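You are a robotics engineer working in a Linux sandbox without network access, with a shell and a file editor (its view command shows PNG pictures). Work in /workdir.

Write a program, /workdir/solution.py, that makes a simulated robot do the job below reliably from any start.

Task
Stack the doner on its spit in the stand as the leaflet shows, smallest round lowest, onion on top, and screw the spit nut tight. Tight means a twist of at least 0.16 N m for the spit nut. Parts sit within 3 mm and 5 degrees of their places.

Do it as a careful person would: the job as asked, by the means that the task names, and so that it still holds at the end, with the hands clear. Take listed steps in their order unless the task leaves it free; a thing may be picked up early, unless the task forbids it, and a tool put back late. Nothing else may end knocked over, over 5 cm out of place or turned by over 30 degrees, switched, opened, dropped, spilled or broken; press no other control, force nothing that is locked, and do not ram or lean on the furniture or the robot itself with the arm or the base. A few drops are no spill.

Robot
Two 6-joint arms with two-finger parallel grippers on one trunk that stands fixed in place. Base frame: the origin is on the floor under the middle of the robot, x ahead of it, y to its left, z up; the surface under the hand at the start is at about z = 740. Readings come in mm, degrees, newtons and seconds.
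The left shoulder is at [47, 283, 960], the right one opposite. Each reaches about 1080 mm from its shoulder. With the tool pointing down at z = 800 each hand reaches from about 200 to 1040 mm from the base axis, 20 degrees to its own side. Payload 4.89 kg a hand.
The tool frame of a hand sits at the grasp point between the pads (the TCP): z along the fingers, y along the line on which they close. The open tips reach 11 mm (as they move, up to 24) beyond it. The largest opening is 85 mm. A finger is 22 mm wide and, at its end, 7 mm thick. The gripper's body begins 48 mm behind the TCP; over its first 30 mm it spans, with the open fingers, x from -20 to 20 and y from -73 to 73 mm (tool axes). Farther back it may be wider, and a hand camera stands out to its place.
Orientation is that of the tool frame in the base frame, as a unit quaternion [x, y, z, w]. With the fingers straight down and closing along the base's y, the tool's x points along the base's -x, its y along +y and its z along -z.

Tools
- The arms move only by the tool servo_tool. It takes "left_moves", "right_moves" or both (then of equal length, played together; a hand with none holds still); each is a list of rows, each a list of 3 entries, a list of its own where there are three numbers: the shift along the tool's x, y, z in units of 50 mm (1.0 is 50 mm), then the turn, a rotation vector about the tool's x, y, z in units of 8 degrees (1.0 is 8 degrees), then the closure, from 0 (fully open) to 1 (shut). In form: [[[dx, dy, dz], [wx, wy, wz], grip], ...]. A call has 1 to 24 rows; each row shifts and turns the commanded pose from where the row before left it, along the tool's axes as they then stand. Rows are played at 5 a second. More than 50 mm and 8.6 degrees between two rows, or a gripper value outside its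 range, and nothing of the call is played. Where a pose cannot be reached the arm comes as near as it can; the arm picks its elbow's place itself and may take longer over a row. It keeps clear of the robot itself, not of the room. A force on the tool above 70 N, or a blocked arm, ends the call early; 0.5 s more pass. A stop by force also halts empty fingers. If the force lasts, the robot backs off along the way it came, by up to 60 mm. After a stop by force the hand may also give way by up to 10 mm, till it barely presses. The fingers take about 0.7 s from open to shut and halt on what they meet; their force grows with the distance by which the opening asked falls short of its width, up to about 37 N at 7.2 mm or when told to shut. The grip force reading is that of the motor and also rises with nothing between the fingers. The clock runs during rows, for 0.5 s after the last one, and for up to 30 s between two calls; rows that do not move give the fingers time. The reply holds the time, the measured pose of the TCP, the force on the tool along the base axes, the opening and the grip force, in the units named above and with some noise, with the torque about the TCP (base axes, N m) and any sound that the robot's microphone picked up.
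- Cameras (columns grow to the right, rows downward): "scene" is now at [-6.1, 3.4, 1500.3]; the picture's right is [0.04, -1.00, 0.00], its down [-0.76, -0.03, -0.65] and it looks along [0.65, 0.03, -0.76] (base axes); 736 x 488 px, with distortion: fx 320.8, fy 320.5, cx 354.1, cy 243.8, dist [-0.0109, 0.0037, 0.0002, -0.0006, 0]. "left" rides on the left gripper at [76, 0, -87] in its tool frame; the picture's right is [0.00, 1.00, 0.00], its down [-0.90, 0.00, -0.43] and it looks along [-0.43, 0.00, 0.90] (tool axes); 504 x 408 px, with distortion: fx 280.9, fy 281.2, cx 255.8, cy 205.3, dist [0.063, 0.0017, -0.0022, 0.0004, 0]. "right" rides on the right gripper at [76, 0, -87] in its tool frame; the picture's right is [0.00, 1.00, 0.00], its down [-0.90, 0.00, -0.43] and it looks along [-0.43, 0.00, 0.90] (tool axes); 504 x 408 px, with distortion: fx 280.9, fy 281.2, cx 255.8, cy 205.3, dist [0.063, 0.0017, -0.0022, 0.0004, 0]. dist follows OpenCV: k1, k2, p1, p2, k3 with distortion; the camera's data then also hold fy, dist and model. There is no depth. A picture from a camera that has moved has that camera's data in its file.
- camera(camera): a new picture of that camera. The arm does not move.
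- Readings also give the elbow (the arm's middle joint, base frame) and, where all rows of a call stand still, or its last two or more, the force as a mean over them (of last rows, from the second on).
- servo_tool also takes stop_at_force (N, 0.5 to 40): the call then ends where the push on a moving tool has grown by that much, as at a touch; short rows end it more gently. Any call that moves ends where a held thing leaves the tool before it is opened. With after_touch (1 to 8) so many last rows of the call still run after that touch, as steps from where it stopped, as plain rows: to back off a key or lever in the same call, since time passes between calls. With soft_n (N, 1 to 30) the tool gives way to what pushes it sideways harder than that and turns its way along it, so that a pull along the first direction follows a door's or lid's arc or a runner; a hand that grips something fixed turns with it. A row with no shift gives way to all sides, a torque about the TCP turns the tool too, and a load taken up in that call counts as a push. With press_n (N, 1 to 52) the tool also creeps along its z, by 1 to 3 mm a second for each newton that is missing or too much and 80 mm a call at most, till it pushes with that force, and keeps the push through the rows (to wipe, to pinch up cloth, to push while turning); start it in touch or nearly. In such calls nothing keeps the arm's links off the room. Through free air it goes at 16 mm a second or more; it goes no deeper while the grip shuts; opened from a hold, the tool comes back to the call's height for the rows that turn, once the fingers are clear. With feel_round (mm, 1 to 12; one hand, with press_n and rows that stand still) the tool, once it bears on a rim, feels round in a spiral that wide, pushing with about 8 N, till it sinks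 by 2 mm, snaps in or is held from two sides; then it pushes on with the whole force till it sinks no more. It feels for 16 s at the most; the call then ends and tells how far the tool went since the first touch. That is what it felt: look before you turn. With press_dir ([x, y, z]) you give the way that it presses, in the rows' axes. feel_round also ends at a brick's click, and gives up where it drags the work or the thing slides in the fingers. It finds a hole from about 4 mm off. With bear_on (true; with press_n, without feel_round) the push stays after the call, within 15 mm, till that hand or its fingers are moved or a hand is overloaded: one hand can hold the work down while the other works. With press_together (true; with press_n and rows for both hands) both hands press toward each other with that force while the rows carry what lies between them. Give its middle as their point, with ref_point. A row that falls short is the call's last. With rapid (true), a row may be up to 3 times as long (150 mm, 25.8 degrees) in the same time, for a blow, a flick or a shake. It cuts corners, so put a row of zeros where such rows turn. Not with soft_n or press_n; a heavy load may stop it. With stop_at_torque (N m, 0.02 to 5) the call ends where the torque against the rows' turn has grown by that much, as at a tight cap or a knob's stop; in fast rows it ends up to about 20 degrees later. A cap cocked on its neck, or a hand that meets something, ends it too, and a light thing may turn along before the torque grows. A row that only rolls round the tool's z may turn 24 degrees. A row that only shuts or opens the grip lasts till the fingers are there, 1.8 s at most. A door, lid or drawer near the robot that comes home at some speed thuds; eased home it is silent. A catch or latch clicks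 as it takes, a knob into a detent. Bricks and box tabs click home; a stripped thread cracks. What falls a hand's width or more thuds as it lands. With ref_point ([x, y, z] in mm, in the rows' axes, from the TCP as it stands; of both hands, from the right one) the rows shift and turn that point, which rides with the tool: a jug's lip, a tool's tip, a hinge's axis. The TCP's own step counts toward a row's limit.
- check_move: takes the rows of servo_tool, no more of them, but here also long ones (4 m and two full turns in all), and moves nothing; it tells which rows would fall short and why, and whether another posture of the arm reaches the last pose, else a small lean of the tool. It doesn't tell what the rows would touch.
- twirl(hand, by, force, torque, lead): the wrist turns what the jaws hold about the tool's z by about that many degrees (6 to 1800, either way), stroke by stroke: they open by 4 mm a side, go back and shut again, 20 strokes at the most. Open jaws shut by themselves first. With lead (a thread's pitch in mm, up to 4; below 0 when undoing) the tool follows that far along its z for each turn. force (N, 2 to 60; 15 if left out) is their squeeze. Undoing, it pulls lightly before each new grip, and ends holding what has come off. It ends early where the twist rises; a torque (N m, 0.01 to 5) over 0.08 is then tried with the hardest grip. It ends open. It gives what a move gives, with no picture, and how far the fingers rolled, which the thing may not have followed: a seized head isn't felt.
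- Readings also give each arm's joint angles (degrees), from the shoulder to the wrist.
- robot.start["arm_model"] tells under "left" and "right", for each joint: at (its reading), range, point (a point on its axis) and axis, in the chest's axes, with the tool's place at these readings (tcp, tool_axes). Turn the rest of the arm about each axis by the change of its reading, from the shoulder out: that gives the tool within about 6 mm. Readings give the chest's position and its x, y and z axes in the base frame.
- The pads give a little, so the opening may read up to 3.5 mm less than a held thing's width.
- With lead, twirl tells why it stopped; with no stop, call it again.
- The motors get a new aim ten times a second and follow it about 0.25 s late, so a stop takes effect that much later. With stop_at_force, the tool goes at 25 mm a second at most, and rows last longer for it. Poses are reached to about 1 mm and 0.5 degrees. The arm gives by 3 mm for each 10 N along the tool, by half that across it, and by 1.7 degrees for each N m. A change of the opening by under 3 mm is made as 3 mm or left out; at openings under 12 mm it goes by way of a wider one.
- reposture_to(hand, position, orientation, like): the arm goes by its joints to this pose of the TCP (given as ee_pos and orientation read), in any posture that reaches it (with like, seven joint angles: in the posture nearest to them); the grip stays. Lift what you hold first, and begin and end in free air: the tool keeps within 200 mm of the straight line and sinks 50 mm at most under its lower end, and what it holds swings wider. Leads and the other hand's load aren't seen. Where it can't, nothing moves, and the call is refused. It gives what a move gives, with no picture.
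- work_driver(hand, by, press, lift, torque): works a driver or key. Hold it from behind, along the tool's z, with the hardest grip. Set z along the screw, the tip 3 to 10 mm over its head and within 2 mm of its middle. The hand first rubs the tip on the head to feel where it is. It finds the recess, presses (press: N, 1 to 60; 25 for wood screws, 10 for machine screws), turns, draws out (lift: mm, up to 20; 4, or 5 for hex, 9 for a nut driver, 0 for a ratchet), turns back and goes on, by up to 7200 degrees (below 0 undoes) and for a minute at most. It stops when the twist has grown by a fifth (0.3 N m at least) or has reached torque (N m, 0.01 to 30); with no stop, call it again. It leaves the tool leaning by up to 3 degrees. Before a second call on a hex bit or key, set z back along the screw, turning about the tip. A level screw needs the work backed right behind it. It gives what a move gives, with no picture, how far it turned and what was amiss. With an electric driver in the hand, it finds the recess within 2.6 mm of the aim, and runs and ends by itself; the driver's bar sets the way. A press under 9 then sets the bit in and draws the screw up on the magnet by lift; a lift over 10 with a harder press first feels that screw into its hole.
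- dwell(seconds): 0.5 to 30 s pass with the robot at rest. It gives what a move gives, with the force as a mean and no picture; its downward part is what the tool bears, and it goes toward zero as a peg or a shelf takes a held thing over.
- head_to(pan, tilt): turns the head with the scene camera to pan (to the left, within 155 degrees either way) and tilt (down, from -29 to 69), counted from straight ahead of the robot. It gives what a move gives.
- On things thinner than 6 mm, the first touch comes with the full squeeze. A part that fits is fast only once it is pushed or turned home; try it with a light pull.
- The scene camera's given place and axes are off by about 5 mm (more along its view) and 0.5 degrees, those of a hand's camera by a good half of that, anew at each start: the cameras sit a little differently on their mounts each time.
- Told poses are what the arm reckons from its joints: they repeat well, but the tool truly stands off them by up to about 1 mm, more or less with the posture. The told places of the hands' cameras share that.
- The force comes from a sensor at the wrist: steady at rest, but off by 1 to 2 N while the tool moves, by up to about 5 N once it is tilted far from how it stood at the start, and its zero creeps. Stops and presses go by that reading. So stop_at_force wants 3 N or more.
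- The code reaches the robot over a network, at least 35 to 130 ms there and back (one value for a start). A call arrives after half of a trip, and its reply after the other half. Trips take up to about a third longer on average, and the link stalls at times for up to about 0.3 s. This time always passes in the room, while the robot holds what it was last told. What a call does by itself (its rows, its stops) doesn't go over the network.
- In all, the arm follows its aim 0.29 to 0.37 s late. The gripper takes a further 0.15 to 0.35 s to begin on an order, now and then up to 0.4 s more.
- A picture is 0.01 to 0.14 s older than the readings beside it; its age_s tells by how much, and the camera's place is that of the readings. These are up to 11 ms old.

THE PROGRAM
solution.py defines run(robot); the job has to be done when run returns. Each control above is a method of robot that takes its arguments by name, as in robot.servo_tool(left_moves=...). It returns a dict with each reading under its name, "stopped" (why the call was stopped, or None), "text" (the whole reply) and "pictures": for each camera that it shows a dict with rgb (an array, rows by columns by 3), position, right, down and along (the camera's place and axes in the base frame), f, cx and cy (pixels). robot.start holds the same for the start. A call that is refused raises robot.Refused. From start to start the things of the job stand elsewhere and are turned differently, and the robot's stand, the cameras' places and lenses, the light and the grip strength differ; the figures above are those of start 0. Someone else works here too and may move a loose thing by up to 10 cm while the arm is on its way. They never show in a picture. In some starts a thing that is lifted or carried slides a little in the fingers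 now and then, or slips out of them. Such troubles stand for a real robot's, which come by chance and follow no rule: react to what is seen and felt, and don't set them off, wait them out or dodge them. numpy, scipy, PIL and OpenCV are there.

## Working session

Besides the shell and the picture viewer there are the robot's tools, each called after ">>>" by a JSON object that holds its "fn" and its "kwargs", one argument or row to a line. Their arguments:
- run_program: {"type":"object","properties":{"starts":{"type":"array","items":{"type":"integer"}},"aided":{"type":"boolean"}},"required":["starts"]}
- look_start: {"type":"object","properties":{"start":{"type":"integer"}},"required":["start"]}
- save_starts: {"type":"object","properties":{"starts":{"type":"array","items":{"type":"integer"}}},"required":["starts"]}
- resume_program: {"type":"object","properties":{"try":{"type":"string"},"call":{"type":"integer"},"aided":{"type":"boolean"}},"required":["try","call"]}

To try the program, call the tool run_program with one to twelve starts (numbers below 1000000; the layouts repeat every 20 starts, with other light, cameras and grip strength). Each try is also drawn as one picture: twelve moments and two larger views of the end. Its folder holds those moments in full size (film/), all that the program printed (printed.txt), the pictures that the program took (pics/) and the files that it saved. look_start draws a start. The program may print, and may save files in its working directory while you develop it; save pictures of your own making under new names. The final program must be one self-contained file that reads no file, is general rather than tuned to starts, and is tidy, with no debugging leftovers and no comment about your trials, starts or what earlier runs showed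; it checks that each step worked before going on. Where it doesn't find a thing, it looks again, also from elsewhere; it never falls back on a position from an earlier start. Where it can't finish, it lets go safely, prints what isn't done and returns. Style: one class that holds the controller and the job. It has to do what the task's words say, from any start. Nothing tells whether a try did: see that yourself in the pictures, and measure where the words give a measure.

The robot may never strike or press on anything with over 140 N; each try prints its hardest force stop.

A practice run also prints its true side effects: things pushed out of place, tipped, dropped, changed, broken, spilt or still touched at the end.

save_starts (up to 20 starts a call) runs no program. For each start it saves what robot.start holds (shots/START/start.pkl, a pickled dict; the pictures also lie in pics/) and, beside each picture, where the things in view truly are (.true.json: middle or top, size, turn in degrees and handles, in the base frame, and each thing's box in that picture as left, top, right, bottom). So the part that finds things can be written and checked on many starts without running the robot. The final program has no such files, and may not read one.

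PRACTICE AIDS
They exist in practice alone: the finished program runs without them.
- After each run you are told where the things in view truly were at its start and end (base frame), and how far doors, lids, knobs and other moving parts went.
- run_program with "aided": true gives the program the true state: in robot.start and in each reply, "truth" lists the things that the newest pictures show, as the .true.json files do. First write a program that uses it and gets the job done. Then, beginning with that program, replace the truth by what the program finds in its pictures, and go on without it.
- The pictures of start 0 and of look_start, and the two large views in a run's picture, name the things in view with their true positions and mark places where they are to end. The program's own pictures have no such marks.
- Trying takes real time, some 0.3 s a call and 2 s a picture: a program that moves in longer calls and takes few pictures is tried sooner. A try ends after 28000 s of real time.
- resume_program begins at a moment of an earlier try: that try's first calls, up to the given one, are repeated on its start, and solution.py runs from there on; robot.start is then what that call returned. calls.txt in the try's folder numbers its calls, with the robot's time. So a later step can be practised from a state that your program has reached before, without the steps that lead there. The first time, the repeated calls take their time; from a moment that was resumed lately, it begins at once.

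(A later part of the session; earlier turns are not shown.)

View /workdir/v/a.png

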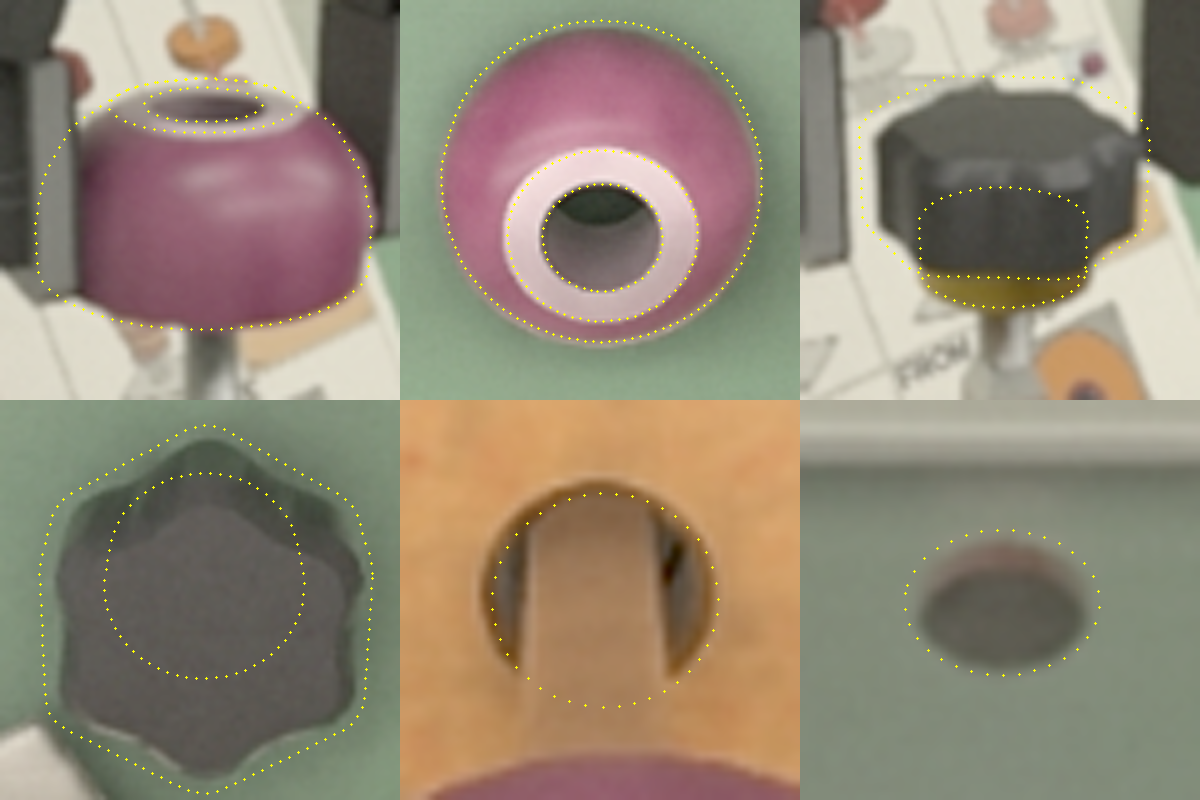

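```bash
cd /workdir; ls; ls dev runs; cat dev/p1.py
```

```text
dev
pics
runs
shots
solution.py
start0
tab.py
v
dev:
base.py
cal1.py
cal2.py
clear.py
fit.py
m1.py
m2.py
mont.py
off.py
p1.py
p2.py
t1.py
vis.py
z.py

runs:
002_start1
003_start3
004_start3
005_start3
006_start3
007_start3
008_start3
009_start3
"""Stacks a doner on its spit as the leaflet shows and screws the spit nut tight.

Lengths are in mm, angles in degrees, forces in N. The stand's frame has its origin on the table
under the socket. A part's own z axis points up once it is on the spit.
"""
from types import SimpleNamespace

import cv2
import numpy as np
from scipy.optimize import least_squares
from scipy.spatial.transform import Rotation

SIDE = {"left": 1, "right": -1}
OTHER = {"left": "right", "right": "left"}
X, Y, Z = np.eye(3)
DOWN = np.diag([-1.0, 1.0, -1.0])
OPEN = 85.0
CAMERA_AT = np.array([76.0, 0.0, -87.0])
CAMERA_ALONG = np.array([-0.43, 0.0, 0.903])

TABLE = 740.0
TRAVEL = 300.0              # heights from here on count from the table
STAND_HALF, STAND_TOP = 79.4, 6.0
SOCKET_TOP, SOCKET_FLOOR = 48.0, 8.0
SPIT_LENGTH, COLLAR = 234.0, (48.0, 56.0)
SPIT_TIP = SOCKET_FLOOR + SPIT_LENGTH
SPIT_ON_REST = 28.0
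RACK_FLOOR, SLOT_PITCH = 5.0, 62.0
ROUNDS = (("small lamb", 44), ("small chicken", 50), ("medium lamb", 56),
          ("medium chicken", 62), ("large lamb", 68), ("large chicken", 74))
HUES = {"lamb": (-12, 17), "chicken": (20, 44), "onion": (-55, -12)}
THREAD_PITCH, TIGHT, TWIST = 1.5, 0.16, 0.27


def turn(vector):
    return Rotation.from_rotvec(np.asarray(vector, float), degrees=True).as_matrix()


def turn_vector(matrix):
    return Rotation.from_matrix(matrix).as_rotvec(degrees=True)


def unit(vector):
    return vector / (np.linalg.norm(vector, axis=-1, keepdims=True) + 1e-12)


def swing(a, b):
    """The shortest turn that takes direction a to direction b."""
    axis = np.cross(a, b)
    return turn(unit(axis) * np.degrees(np.arctan2(np.linalg.norm(axis), a @ b)))


def lean(axis):
    return np.degrees(np.arccos(np.clip(axis[2], -1, 1)))


def box(low, high):
    return np.array([[x, y, z] for x in (low[0], high[0]) for y in (low[1], high[1])
                     for z in (low[2], high[2])], float)


def lathe(*profile):
    a = np.linspace(0, 2 * np.pi, 72, endpoint=False)
    return np.concatenate([np.c_[r * np.cos(a), r * np.sin(a), np.full(len(a), z)] for r, z in profile])


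def grid(*spans):
    """All combinations of offsets, each span given as (reach, step) or 0."""
    axes = [np.arange(-s[0], s[0] + 1e-6, s[1]) if s else [0.0] for s in spans]
    return np.stack(np.meshgrid(*axes, indexing="ij"), -1).reshape(-1, len(spans))


def make_part(name, colour, solids, radius, height, width, marks=()):
    """A part as convex solids about its middle; width is what the fingers close on."""
    return SimpleNamespace(name=name, colour=colour, solids=solids, marks=list(marks), radius=radius,
                           height=height, width=width, at=np.zeros(3), axes=np.eye(3), match=0.0)


def make_parts():
    """The parts in the leaflet's order."""
    bar = np.r_[box((-4.5, -4.5, 0), (4.5, 4.5, 208)), box((-6, -6, 1.5), (6, 6, 202))]
    collar = lathe((18, COLLAR[0]), (18, COLLAR[1]))
    thread = lathe((4.8, 208), (4.8, 232.5), (3.5, SPIT_LENGTH))
    spit = make_part("spit", None, [s - Z * SPIT_LENGTH / 2 for s in (bar, collar, thread)], 18, SPIT_LENGTH, 12)
    plate = make_part("plate", None, [lathe((50, -2), (50, 2))], 50, 4, 4)
    rounds = [make_part(name + " round", name.split()[1], [lathe((r - 1, -11), (r, -9), (r, 9), (r - 1, 11))],
                        r, 22, 22) for name, r in ROUNDS]
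    onion = make_part("onion", "onion", [lathe((26.7, -13), (26.4, -6), (24.6, 1), (20.6, 8), (14.8, 13))],
                      27, 26, 54, marks=[lathe((14.6, 13)), lathe((9.2, 13))])
    lobes = np.radians([a + b for a in range(0, 360, 60) for b in (-7, 0, 7)])
    knob = np.array([[r * np.cos(a), r * np.sin(a), z] for a in lobes for r, z in ((20.7, -5), (20.7, 11), (19, 13.7))])
    nut = make_part("nut", "black", [knob, lathe((14, -13.7), (14, -5))], 21, 27.4, 42)
    return [spit, plate, *rounds, onion, nut]


def finger_solids(width):
    """The gripper's fingers and palm at an opening, as convex solids in the tool frame."""
    angle = np.arcsin((width / 2 - 5.7) / 57.5)
    drop, crank = 57.5 * np.cos(angle) - 77.5, np.radians(40) - angle
    knuckle = (37 + 31.7 * np.cos(crank - 0.12), -83.5 + 31.7 * np.sin(crank - 0.12))
    half = width / 2
    pad = [(11, half, drop + 44.5), (11, half + 7.5, drop + 44.5), (11, half + 15, drop + 14),
           (11, half + 15, drop), (11, half, drop)]
    link = [(14, half + 2, drop + 6), (14, half + 31, drop - 2), (14, *knuckle), (19, 8, -72)]
    solids = [box((-17, -38, -90), (17, 38, -48))]
    for shape in (pad, link):
        for side in (-1, 1):
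            solids.append(np.array([(s * x, side * y, z) for x, y, z in shape for s in (-1, 1)]))
    return solids


class DonerJob:
    def __init__(self, robot):
        self.robot = robot
        self.now = robot.start
        self.aim = {hand: self.pose(hand) for hand in SIDE}
        self.opening = dict.fromkeys(SIDE, OPEN)
        self.flipped = dict.fromkeys(SIDE, False)
        self.held = dict.fromkeys(SIDE)
        self.mount = {camera: np.zeros(6) for camera in ("scene", *SIDE)}
        self.white = {camera: np.ones(3) for camera in self.mount}
        self.parts = make_parts()
        self.spit, self.plate, *self.rounds, self.onion, self.nut = self.parts
        self.done = []
        self.origin, self.yaw = np.array([0, 0, TABLE]), 0.0
        self.fixtures = []
        self.balanced = set()

    # ------------------------------------------------------------------ moving

    def pose(self, hand):
        return (np.array(self.now[hand + "_ee_pos"], float),
                Rotation.from_quat(self.now[hand + "_orientation"]).as_matrix())

    def at(self, x, y, z):
        """A point of the stand's frame in the base frame."""
        return self.origin + turn(Z * self.yaw) @ np.array([x, y, z], float)

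    def tool(self, heading, pitch, roll=0):
        """Fingers pitched up from straight down toward a heading of the stand's frame."""
        return turn(Z * (self.yaw + heading)) @ turn(-Y * pitch) @ DOWN @ turn(Z * roll)

    def play(self, hand, rows, **options):
        """Plays (shift, turn) rows and keeps track of the commanded pose. Tells whether they were stopped."""
        closure = float(np.clip(1 - self.opening[hand] / OPEN, 0, 1))
        for first in range(0, len(rows), 24):
            batch = rows[first:first + 24]
            moves = [[(shift / 50).tolist(), (spin / 8).tolist(), closure] for shift, spin in batch]
            self.now = self.robot.servo_tool(**{hand + "_moves": moves}, **options)
            at, axes = self.aim[hand]
            for shift, spin in batch:
                at, axes = at + axes @ shift, axes @ turn(spin)
            true_at, true_axes = self.pose(hand)
            trust = 1.0 if self.now["stopped"] or np.linalg.norm(true_at - at) > 6 else 0.25
            self.aim[hand] = (at + trust * (true_at - at), axes @ turn(trust * turn_vector(axes.T @ true_axes)))
            if self.held[hand] and not self.holds(hand):
                part, self.held[hand] = self.held[hand], None
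                raise InterruptedError(f"the {part.name} slipped out of the fingers")
            if self.now["stopped"]:
                return True
        return False

    def rest(self, hand, rows=1):
        self.play(hand, [(np.zeros(3), np.zeros(3))] * rows)

    def move(self, hand, *goals, step=45, settle=False, **options):
        """Goes through (position, axes) goals in straight lines, never winding the wrist past its stop."""
        home = self.tool(0, 60, 180) if self.flipped[hand] else self.tool(0, 0)

        def split(axes):
            tilt = swing(home[:, 2], axes[:, 2])
            return np.r_[turn_vector(tilt), turn_vector((tilt @ home).T @ axes)[2]]

        rows, (at, axes) = [], self.aim[hand]
        for goal, goal_axes in goals:
            start, a, b = at, split(axes), split(goal_axes)
            count = int(max(np.linalg.norm(goal - at) / step, np.linalg.norm(turn_vector(axes.T @ goal_axes)) / 8.4))
            for count in range(count + 1, count + 60):
                shares = np.linspace(0, 1, count + 1)[:, None]
                path = [turn(c[:3]) @ home @ turn(Z * c[3]) for c in a + shares * (b - a)]
                spins = [turn_vector(p.T @ q) for p, q in zip(path, path[1:])]
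                if np.linalg.norm(spins, axis=1).max() < 8.5:
                    break
            rows += [(p.T @ (goal - start) / count, spin) for p, spin in zip(path, spins)]
            at, axes = goal, goal_axes
        if settle:
            rows.append((np.zeros(3), np.zeros(3)))
        stopped = self.play(hand, rows, **options)
        if not options and (stopped or np.linalg.norm(self.pose(hand)[0] - at) > 8):
            raise RuntimeError(f"the {hand} hand did not get to its goal: {self.now['stopped'] or 'out of reach'}")
        return stopped

    def shift(self, hand, by, **options):
        at, axes = self.aim[hand]
        return self.move(hand, (at + by, axes), **options)

    def grip(self, hand, opening):
        self.opening[hand] = opening
        self.rest(hand)
        for _ in range(3):
            before = self.now[hand + "_width"]
            if abs(before - opening) < 1.5:
                break
            self.rest(hand)
            if abs(self.now[hand + "_width"] - before) < 0.3:
                break

    def holds(self, hand):
        width = self.now[hand + "_width"]
        return width > max(self.opening[hand] + 1.2, 2.0) and self.now[hand + "_finger_force"] > 2

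    def let_go(self, hand, opening):
        self.held[hand] = None
        self.grip(hand, opening)

    def waiting_pose(self, hand, flipped):
        return self.at(-170, SIDE[hand] * 380, TRAVEL + 20), self.tool(0, 55, 180) if flipped else self.tool(0, 0)

    def rise(self, hand):
        """The pose straight above the hand from which it travels clear of everything."""
        at, axes = self.aim[hand]
        return np.r_[at[:2], max(at[2], TABLE + TRAVEL)], axes

    def park(self, hand):
        self.move(hand, self.rise(hand), self.waiting_pose(hand, self.flipped[hand]))

    def set_wrist(self, hand, flipped):
        """Parks the hand. Flipped, the wrist rides above the tool, so that it can be level just over the table."""
        self.park(hand)
        if self.flipped[hand] != flipped:
            at, axes = self.waiting_pose(hand, flipped)
            like = list(self.now[hand + "_joint angles"])
            like[4:] = (-10, -90, 0) if flipped else (100, 90, 0)
            self.now = self.robot.reposture_to(hand=hand, position=at.tolist(), like=like,
                                               orientation=Rotation.from_matrix(axes).as_quat().tolist())
            self.aim[hand] = self.pose(hand)
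            self.flipped[hand] = self.now[hand + "_joint angles"][5] < 0
            if self.flipped[hand] != flipped:
                raise RuntimeError(f"the {hand} wrist did not turn over")

    # ------------------------------------------------------------------ seeing

    def look(self, camera):
        self.now = self.robot.camera(camera=camera)
        return self.make_view(camera, self.now)

    def look_at(self, hand, target, axes, distance, *via):
        """Takes a picture with the target in the middle, at the given distance from the camera."""
        self.move(hand, *via, (target - axes @ (CAMERA_AT + distance * CAMERA_ALONG), axes), settle=True)
        return self.look(hand)

    def make_view(self, camera, reply):
        shot = reply["pictures"][camera]
        view = SimpleNamespace(
            camera=camera, rgb=cv2.GaussianBlur((shot["rgb"] * self.white[camera]).astype(np.float32), (0, 0), 0.7),
            told=(np.array(shot["position"], float), np.array([shot["right"], shot["down"], shot["along"]], float)),
            focal=np.array([shot["f"], shot.get("fy", shot["f"])]), centre=np.array([shot["cx"], shot["cy"]]),
            dist=np.array(shot.get("dist", np.zeros(5)), float), masks={})
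        self.remount(view, self.mount[camera])
        view.hidden = np.zeros(view.rgb.shape[:2], np.uint8)
        for hand in SIDE:
            at = np.array(reply[hand + "_ee_pos"])
            axes = Rotation.from_quat(reply[hand + "_orientation"]).as_matrix()
            solids = finger_solids(reply[hand + "_width"])
            if hand != camera:
                solids += [lathe((42, -80), (42, -290)), box((40, -24, -125), (102, 24, -75))]
            for solid in solids:
                points = solid @ axes.T + at
                if ((points - view.at) @ view.axes[2]).min() > 5:
                    view.hidden |= self.paint(view, [points])
        view.hidden = cv2.dilate(view.hidden, np.ones((5, 5), np.uint8))
        view.hidden[[0, 1, 2, -3, -2, -1]] = view.hidden[:, [0, 1, 2, -3, -2, -1]] = 1
        return view

    @staticmethod
    def remount(view, mount):
        """Corrects the camera's told place by a shift and a turn in its own axes."""
        view.at, view.axes = view.told[0] + mount[:3] @ view.told[1], turn(mount[3:]).T @ view.told[1]

    @staticmethod
    def project(view, points):
        c = (points - view.at) @ view.axes.T
        x, y = np.moveaxis(c[..., :2] / np.maximum(c[..., 2:], 1), -1, 0)
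        k1, k2, p1, p2, k3 = view.dist
        r = np.minimum(x * x + y * y, 3)
        return np.stack([x * k + 2 * p1 * x * y + p2 * (r + 2 * x * x),
                         y * k + p1 * (r + 2 * y * y) + 2 * p2 * x * y], -1) * view.focal + view.centre

    @staticmethod
    def on_level(view, pixels, height):
        """Where the rays of these pixels meet the level at that height over the table."""
        ideal = (np.array(pixels, float).reshape(-1, 1, 2) - view.centre) / view.focal
        ideal = cv2.undistortPoints(ideal, np.eye(3), view.dist).reshape(-1, 2)
        rays = np.c_[ideal, np.ones(len(ideal))] @ view.axes
        return view.at + rays * ((TABLE + height - view.at[2]) / np.minimum(rays[:, 2:], -1e-3))

    @staticmethod
    def sample(image, pixels, outside=0):
        rows, columns = image.shape[:2]
        u, v = np.moveaxis(np.rint(pixels).astype(int), -1, 0)
        values = image[np.clip(v, 0, rows - 1), np.clip(u, 0, columns - 1)]
        values[(u < 0) | (u >= columns) | (v < 0) | (v >= rows)] = outside
        return values

    def paint(self, view, solids):
        """The pixels that convex solids, given in the base frame, cover."""
        image = np.zeros(view.rgb.shape[:2], np.uint8)
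        for points in solids:
            pixels = np.clip(self.project(view, points), -2000, 2000).astype(np.float32)
            cv2.fillConvexPoly(image, np.rint(cv2.convexHull(pixels) * 16).astype(np.int32), 1, shift=4)
        return image

    def cover(self, view, part):
        return self.paint(view, [solid @ part.axes.T + part.at for solid in part.solids])

    @staticmethod
    def mask(view, colour):
        """The pixels of a colour: that of a part, green for the table or grey for metal and paper."""
        if colour not in view.masks:
            hue, saturation, value = cv2.split(cv2.cvtColor(view.rgb, cv2.COLOR_RGB2HSV))
            green = (hue > 75) & (hue < 170) & (saturation > 0.15)
            light = np.median(value[green]) if green.any() else value.mean()
            if colour == "green":
                found = green
            elif colour == "grey":
                found = ~green & (saturation < 0.3) & (value > 0.6 * light)
            elif colour == "black":
                found = ~green & (saturation < 0.4) & (value < 0.8 * light)
            else:
                low, high = HUES[colour]
                found = ((hue - low) % 360 < high - low) & (saturation > 0.36) & (value > 0.2 * light)
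            view.masks[colour] = cv2.morphologyEx(found.astype(np.uint8), cv2.MORPH_CLOSE, np.ones((3, 3), np.uint8))
        return view.masks[colour]

    def outline(self, view, part):
        """Visible points of a part's outline: in its own frame, as pixels, and their outward normals."""
        found = []
        for index, solid in enumerate(part.solids + part.marks):
            placed = solid @ part.axes.T + part.at
            c = (placed - view.at) @ view.axes.T
            ring = cv2.convexHull((1000 * c[:, :2] / np.maximum(c[:, 2:], 1)).astype(np.float32), returnPoints=False)[:, 0]
            start, side = solid[ring], solid[np.roll(ring, -1)] - solid[ring]
            corners = self.project(view, placed[ring])
            lengths = np.clip(np.linalg.norm(np.roll(corners, -1, 0) - corners, axis=1), 1e-6, 600)
            ends = np.r_[0, np.cumsum(lengths)]
            along = np.arange(0.5, ends[-1], 2.0)
            k = np.searchsorted(ends, along) - 1
            points = start[k] + side[k] * ((along - ends[k]) / lengths[k])[:, None]
            pixels = self.project(view, points @ part.axes.T + part.at)
            ahead = unit(self.project(view, (points + 0.01 * side[k]) @ part.axes.T + part.at) - pixels)
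            hidden = view.hidden
            if index < len(part.solids) > 1:
                hidden = hidden | self.paint(view, [s @ part.axes.T + part.at for s in part.solids if s is not solid])
            keep = self.sample(hidden, pixels, 1) == 0
            found.append((points[keep], pixels[keep], np.c_[ahead[:, 1], -ahead[:, 0]][keep]))
        return [np.concatenate(column) for column in zip(*found)]

    @staticmethod
    def edges(view, pixels, normals, reach):
        """For each pixel, the offset along its normal to the clearest edge nearby, and that edge's strength."""
        if not len(pixels):
            return np.zeros(0), np.zeros(0)
        offsets = np.arange(-reach - 2, reach + 2.01, 0.5)
        taps = (pixels[:, None] + offsets[:, None] * normals[:, None]).astype(np.float32)
        profile = cv2.remap(view.rgb, taps[..., 0], taps[..., 1], cv2.INTER_LINEAR, borderMode=cv2.BORDER_REPLICATE)
        slope, offsets = np.linalg.norm(profile[:, :-4] - profile[:, 4:], axis=2), offsets[2:-2]
        k = np.argmax((slope * np.exp(-0.5 * (offsets / (1.2 * reach)) ** 2))[:, 2:-2], 1) + 2
        each = np.arange(len(k))
        k += (slope[each, k + 1] > slope[each, k]).astype(int) - (slope[each, k - 1] > slope[each, k])
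        a, b, c = slope[each, k - 1], slope[each, k], slope[each, k + 1]
        return offsets[k] + 0.5 * np.clip((a - c) / (2 * np.minimum(a - 2 * b + c, -1e-6)), -1, 1), b

    def sweep(self, views, part, frame, offsets):
        """Moves the part to the best of many offsets (shift and turn, in the frame's axes). Gives its score."""
        ats = part.at + offsets[:, :3] @ frame.T
        turns = Rotation.from_rotvec(offsets[:, 3:] @ frame.T, degrees=True).as_matrix() @ part.axes
        score, count = np.zeros(len(offsets)), 1
        for view in views:
            points, _, normals = (column[::2] for column in self.outline(view, part))
            pixels = self.project(view, points @ turns.transpose(0, 2, 1) + ats[:, None])
            inner, outer = pixels - 1.5 * normals, pixels + 1.5 * normals
            contrast = np.linalg.norm(self.sample(view.rgb, inner) - self.sample(view.rgb, outer), axis=2)
            gain = np.minimum(contrast / 25, 1)
            if part.colour:
                mask = self.mask(view, part.colour)
                gain = 0.4 * gain + 0.6 * (self.sample(mask, inner) > self.sample(mask, outer))
            score += np.where(self.sample(view.hidden, pixels, 1), 0.3, gain).sum(1)
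            count += len(points)
        best = np.argmax(score)
        part.at, part.axes = ats[best], turns[best]
        return score[best] / count

    def fit(self, views, part, frame, freedom):
        """Fits the part's outline to the edges. Freedom is the likely error in shift and turn along the
        frame's axes. Gives the share of the outline that lies on an edge."""
        at, axes, freedom = part.at, part.axes, np.array(freedom, float)
        free = freedom > 0

        def place(values):
            offset = np.zeros(6)
            offset[free] = values * freedom[free]
            part.at, part.axes = at + frame @ offset[:3], turn(frame @ offset[3:]) @ axes

        def misses(values):
            place(values)
            return np.concatenate([((self.project(view, points @ part.axes.T + part.at) - goal) * normals).sum(1)
                                   for view, points, goal, normals in matches] + [values])

        values, share = np.zeros(free.sum()), 0.0
        for reach in (4, 2.5, 2, 2):
            matches, close = [], []
            for view in views:
                points, pixels, normals = self.outline(view, part)
                offset, strength = self.edges(view, pixels, normals, reach)
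                clear = strength > 6
                matches.append((view, points[clear], (pixels + offset[:, None] * normals)[clear], normals[clear]))
                close += list(clear & (abs(offset) < 1.2))
            values = least_squares(misses, values, loss="soft_l1", f_scale=0.4, max_nfev=12).x
            place(values)
            share = sum(close) / max(len(close), 20)
        return share

    def blobs(self, view, colour, least=25):
        """Each patch of a colour as its pixels and their middle."""
        mask = cv2.morphologyEx(self.mask(view, colour) & (1 - view.hidden), cv2.MORPH_OPEN, np.ones((3, 3), np.uint8))
        count, labels, stats, middles = cv2.connectedComponentsWithStats(mask)
        return [(labels == i, middles[i]) for i in range(1, count) if stats[i, cv2.CC_STAT_AREA] >= least]

    def overlap(self, view, part, blob):
        cover = (self.cover(view, part) > 0) & (view.hidden == 0)
        return (cover & blob).sum() / max((cover | blob).sum(), 1)

    def find_slab(self, view, height, size, margin, angles, near=None):
        """Finds a grey rectangle with green table all round it. Gives its score, middle and turn."""
        cell, reach = 4.0, 560 if near is None else 200
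        middle = self.on_level(view, view.centre, height)[0] if near is None else np.r_[near[:2], TABLE + height]
        spots = grid((reach, cell), (reach, cell), 0).reshape(int(2 * reach / cell) + 1, -1, 3)
        inner = tuple(int(s / cell) | 1 for s in size[::-1])
        gap, outer = (tuple(n + 2 * int(m / cell) for n in inner) for m in (margin, margin + 12))
        best = (-1.0, middle, 0.0)
        for angle in angles:
            points = spots @ turn(Z * angle).T + middle
            pixels = self.project(view, points)
            grey, green = (self.sample(self.mask(view, c) & (1 - view.hidden), pixels).astype(np.float32)
                           for c in ("grey", "green"))
            ring = cv2.boxFilter(green, -1, outer, normalize=False) - cv2.boxFilter(green, -1, gap, normalize=False)
            score = cv2.blur(grey, inner) * ring / (np.prod(outer) - np.prod(gap))
            score = cv2.GaussianBlur(score, (0, 0), 1)
            peak = np.unravel_index(np.argmax(score), score.shape)
            if score[peak] > best[0]:
                best = (float(score[peak]), points[peak], float(angle))
        return best
```

```bash
cd /workdir; cat dev/p2.py; cat dev/off.py; cat dev/t1.py; cat dev/base.py
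```

```text
    # ------------------------------------------------------------------ finding things

    def scene_views(self):
        """Pictures of the head camera: as it stands, then turned to other sides."""
        yield self.look("scene")
        pan, tilt = self.now["head pan, tilt"]
        for other in (pan - 20, pan + 20, pan):
            self.now = self.robot.head_to(pan=other, tilt=tilt)
            self.now = self.robot.dwell(seconds=0.5)
            yield self.look("scene")

    def stand_in(self, view, near=None):
        """The stand's base plate as this picture shows it, or None."""
        angles = np.arange(-44, 45, 4) if near is None else self.yaw + np.arange(-4, 5, 2)
        score, at, yaw = self.find_slab(view, STAND_TOP, (150, 150), 8, angles, near)
        stand = make_part("stand", None, [box((-STAND_HALF, -STAND_HALF, 0), (STAND_HALF, STAND_HALF, 0))], 0, 0, 0)
        stand.at, stand.axes = at, turn(Z * yaw)
        self.sweep([view], stand, np.eye(3), grid((6, 2), (6, 2), 0, 0, 0, (3, 1.5)))
        if score < 0.4 or self.fit([view], stand, np.eye(3), (5, 5, 0 if near is None else 4, 0, 0, 3)) < 0.4:
            return None
        if view.camera not in self.balanced:
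            colour = np.median(view.rgb[self.cover(view, stand) > 0], axis=0)
            self.white[view.camera] = colour.mean() / colour
            self.balanced.add(view.camera)
        return stand

    def find_stand(self):
        for view in self.scene_views():
            stand = self.stand_in(view)
            if stand:
                self.origin, self.yaw = np.r_[stand.at[:2], TABLE], turn_vector(stand.axes)[2]
                return
        raise RuntimeError("the stand is not in sight")

    def calibrate(self, hand, attitudes):
        """Views the stand from several sides and solves for its place and for the camera's on its mount."""
        views = []
        for attitude in attitudes:
            via = [] if views else [(self.at(-170, SIDE[hand] * 100, TRAVEL), self.aim[hand][1])]
            view = self.look_at(hand, self.at(0, 0, 0), self.tool(*attitude), 280, *via)
            stand = self.stand_in(view, self.origin)
            if stand:
                views.append((view, stand))
                self.origin, self.yaw = np.r_[stand.at[:2], TABLE], turn_vector(stand.axes)[2]
        if len(views) < 3:
            raise RuntimeError(f"the {hand} camera does not see the stand")
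        return self.solve_mount(hand, views)

    def solve_mount(self, hand, views):
        def misses(values):
            out = [values[4:7] / 3, values[7:] / 0.3, [(values[2] - TABLE - STAND_TOP) / 0.2]]
            for view, points, goal, normals in matches:
                self.remount(view, values[4:])
                out.append(((self.project(view, points @ turn(Z * values[3]).T + values[:3]) - goal) * normals).sum(1))
            return np.concatenate(out)

        values = np.r_[self.at(0, 0, STAND_TOP), self.yaw, np.zeros(6)]
        for _ in range(3):
            matches = []
            for view, stand in views:
                points, pixels, normals = self.outline(view, stand)
                offset, strength = self.edges(view, pixels, normals, 2)
                clear = strength > 10
                matches.append((view, points[clear], (pixels + offset[:, None] * normals)[clear], normals[clear]))
            values = least_squares(misses, values, loss="soft_l1", f_scale=0.4).x
            for view, stand in views:
                stand.at, stand.axes = values[:3], turn(Z * values[3])
        self.mount[hand] = values[4:]
        return np.r_[values[:2], values[3]]

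    def find_leaflet(self, view):
        """Enters the leaflet, the largest pale patch behind the stand, as a thing to keep clear of."""
        for blob, _ in sorted(self.blobs(view, "grey", 1500), key=lambda b: -b[0].sum()):
            pass

    def find_rounds(self, view):
        """Matches each patch of meat with the round that would look so, standing in a rack beside the stand."""
        for colour in ("lamb", "chicken"):
            for blob, middle in self.blobs(view, colour, 400):
                for part in self.rounds:
                    if part.colour != colour:
                        continue
                    guess = SimpleNamespace(**vars(part))
                    guess.at = self.on_level(view, middle, RACK_FLOOR + part.radius)[0]
                    guess.axes = turn(Z * self.yaw) @ turn(X * 90)
                    if abs((guess.at - self.origin) @ turn(Z * self.yaw)[:, 0]) > 130:
                        continue
                    self.sweep([view], guess, turn(Z * self.yaw), grid((12, 2), (6, 1.5), 0, 0, 0, 0))
                    match = self.overlap(view, guess, blob)
                    if match > max(0.7, part.match):
                        self.fit([view], guess, turn(Z * self.yaw), (4, 4, 0, 0, 0, 0))
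                        part.at, part.axes, part.match = guess.at, guess.axes, match

    def find_plate(self, views):
        """Tries the free slots next to the rounds for the plate."""
        frame, best = turn(Z * self.yaw), 0.4
        for part in self.rounds:
            for side in (-1, 1):
                guess = SimpleNamespace(**vars(self.plate))
                guess.at = np.r_[(part.at + side * SLOT_PITCH * frame[:, 1])[:2], TABLE + RACK_FLOOR + guess.radius]
                guess.axes = part.axes
                if min(np.linalg.norm((guess.at - other.at)[:2]) for other in self.rounds) > SLOT_PITCH / 2:
                    score = self.sweep(views, guess, frame, grid((3, 1), (3, 1), 0, 0, 0, 0))
                    if score > best:
                        best, self.plate.at, self.plate.axes, self.plate.match = score, guess.at, guess.axes, score

import pickle,json,glob,time,sys,os
exec(open('/workdir/dev/p1.py').read()+open('/workdir/dev/p2.py').read())
np.set_printoptions(precision=2, suppress=True, linewidth=200)
def job(start): return DonerJob(SimpleNamespace(start=start))
def truth(s):
    T={}
    for c in ('scene','left','right'):
        for t in json.load(open(f'/workdir/shots/{s}/pics/000_{c}.true.json'))['things']: T[t['name']]=t
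    d=np.subtract(T['medium chicken round']['centre'],T['small chicken round']['centre']); yaw=np.degrees(np.arctan2(-d[0],d[1]))
    return T,np.array(T['doner spit']['centre'])+turn(Z*yaw)@[180,9.5,-28],yaw
def old(j,f,cam):
    d=pickle.load(open(f,'rb')); return j.make_view(cam,dict(d['r'],pictures={cam:d['pic']}))
def overlay(j,view,parts=(),sc=1):
    im=np.clip(view.rgb[...,::-1],0,255).astype(np.uint8); im[view.hidden>0,0]=110
    im=cv2.resize(im,None,fx=sc,fy=sc,interpolation=cv2.INTER_CUBIC)
    for p in parts:
        for q in j.outline(view,p)[1][::2]: cv2.circle(im,tuple(np.rint((q+.5)*sc-.5).astype(int)),1 if sc>1.4 else 0,(0,255,255),-1)
    return im
def sheet(ims,cols,out='/workdir/v/a.png'):
    h=max(i.shape[0] for i in ims);w=max(i.shape[1] for i in ims)
    W=np.zeros((h*((len(ims)+cols-1)//cols),w*cols,3),np.uint8)
    for k,i in enumerate(ims): W[(k//cols)*h:(k//cols)*h+i.shape[0],(k%cols)*w:(k%cols)*w+i.shape[1]]=i
    cv2.imwrite(out,W)
from off import *
for s in range(20):
    st=pickle.load(open(f'../shots/{s}/start.pkl','rb')); j=job(st); T,o,yaw=truth(s); t=time.time()
    v=j.make_view('scene',st); sd=j.stand_in(v)
    if sd is None: print(s,'none',j.find_slab(v,6,(150,150),8,np.arange(-44,45,4))); continue
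    v=j.make_view('scene',st)
    sc,at,a=j.find_slab(v,20,(20,200),16,np.arange(-90,90,5))
    print(s,sd.at[:2]-o[:2],round(turn_vector(sd.axes)[2]-yaw,1),j.white['scene'],'spit',round(sc,2),(at-T['doner spit']['centre'])[:2],round(a-yaw),round(time.time()-t,1))
st=pickle.load(open('../shots/3/start.pkl','rb')); j=job(st); j.origin=np.array([680,10,740.]); R='../runs/004_start3/'
for h in('left','right'):
    vs=[old(j,R+h+'_%s.pkl'%n,h) for n in('cal0','cal1','cal2','cal4','flip')]
    vs=[(v,j.stand_in(v,j.origin)) for v in vs]; print([s is not None for v,s in vs])
    t=time.time();print(j.solve_mount(h,[x for x in vs if x[1]]),j.mount[h],time.time()-t)
vs=[old(j,R+h+'_rack0.pkl',h) for h in('left','right')]; t=time.time()
for v in vs: j.find_rounds(v)
j.find_plate(vs);print(time.time()-t)
for p in j.parts[1:8]: print(p.name,p.at,round(p.match,2))
sheet([overlay(j,v,j.parts[1:8]) for v in vs+[old(j,R+'left_rack1.pkl','left')]],3)
import numpy as np, cv2, pickle
from scipy.spatial.transform import Rotation as Rot
np.set_printoptions(precision=2, suppress=True, linewidth=200)
DOWN = np.array([[-1.,0,0],[0,1,0],[0,0,-1]])
def rz(a): return Rot.from_euler('z',a,degrees=True).as_matrix()
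def ry(a): return Rot.from_euler('y',a,degrees=True).as_matrix()
def rx(a): return Rot.from_euler('x',a,degrees=True).as_matrix()
class B:
    def __init__(s, robot):
        s.robot=robot; s.last=robot.start; s.grip={h:(0.0 if robot.start[h+'_width']>80 else 1.0) for h in('left','right')}; s.n=0; s.log=[]
    def pose(s,h):
        return np.array(s.last[h+'_ee_pos'],float), Rot.from_quat(s.last[h+'_orientation']).as_matrix()
    def rows(s,p0,R0,p1,R1,g,step=40,turn=8):
        rv=Rot.from_matrix(R0.T@R1).as_rotvec(degrees=True)
        n=int(max(1,np.ceil(np.linalg.norm(p1-p0)/step),np.ceil(np.linalg.norm(rv)/turn)))
        out=[];R=R0
        for i in range(n):
            out.append([list(R.T@(p1-p0)/n/50),list(rv/n/8),g])
            R=R@Rot.from_rotvec(rv/n,degrees=True).as_matrix()
        return out
    def servo(s,h,rows,**k):
        for i in range(0,len(rows),24):
            s.last=s.robot.servo_tool(**{h+'_moves':rows[i:i+24]},**k)
            if s.last['stopped']: print('STOP',s.last['stopped']); break
        return s.last
    def move(s,h,p,R=None,g=None,step=40,turn=8,**k):
        p0,R0=s.pose(h)
        if R is None: R=R0
        if g is not None: s.grip[h]=g
        p=np.array(p,float)
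        s.servo(h,s.rows(p0,R0,p,R,s.grip[h],step,turn),**k)
        q,Q=s.pose(h)
        print(h,'t',s.last['time_s'],'at',q,'err',q-p,'%.2f'%np.degrees(Rot.from_matrix(Q.T@R).magnitude()),'F',s.last[h+'_contact_force'],'T',s.last[h+'_wrist_torque'],'w',s.last[h+'_width'],s.last[h+'_finger_force'],'J',s.last[h+'_joint angles'])
        return s.last
    def shot(s,c,name=None):
        r=s.robot.camera(camera=c); p=r['pictures'][c]
        s.n+=1
        name=name or 'shot%02d'%s.n
        pickle.dump(dict(pic=p,r={k:v for k,v in r.items() if k!='pictures'}),open(name+'.pkl','wb'))
        return p
    def look(s,h,cam,target,up=(0,0,1),name=None):
        cam=np.array(cam,float); a=np.array(target,float)-cam; a/=np.linalg.norm(a)
        up=np.array(up,float); d=-(up-a*(up@a)); d/=np.linalg.norm(d); r=np.cross(d,a)
        C=np.array([r,d,a]).T
        Ct=np.array([[0,1,0],[-.903,0,-.4295],[-.4295,0,.903]]).T
        R=Rot.from_matrix(C@Ct.T).as_matrix()
        s.move(h,cam-R@np.array([76,0,-87]),R)
        return s.shot(h,name)
def frame(truth):
    T={t['name']:np.array(t['centre']) for t in truth}
    d=T['medium chicken round']-T['small chicken round']; yaw=np.degrees(np.arctan2(-d[0],d[1]))
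    o=T['doner spit']+rz(yaw)@np.array([182,10,-28.])
    return T,o,yaw
def tool(head,theta,roll=0): return rz(head)@ry(-theta)@DOWN@rz(roll)
def still(b,h,n=2): return b.servo(h,[[[0,0,0],[0,0,0],b.grip[h]]]*n)
def fine(b,h,p,R=None,**k):
    b.move(h,p,R,**k); return b.move(h,p,R)
def gripto(b,h,w):
    b.grip[h]=float(np.clip(1-w/85,0,1)); r=still(b,h,3); print('grip',h,w,r[h+'_width'],r[h+'_finger_force'],r[h+'_contact_force'],r[h+'_wrist_torque'],r['stopped'])
def flip(b,h,p,R,sgn=-1):
    J=list(b.last[h+'_joint angles']); J[4]+=180*sgn; J[5]=90*sgn; J[6]=0
    b.last=b.robot.reposture_to(hand=h,position=list(p),orientation=list(Rot.from_matrix(R).as_quat()),like=J)
    print('flip',b.last[h+'_joint angles'])
def tr(r,name):
    for t in r.get('truth',[]):
        if name in t['name']: print('   TRUTH',t)
```

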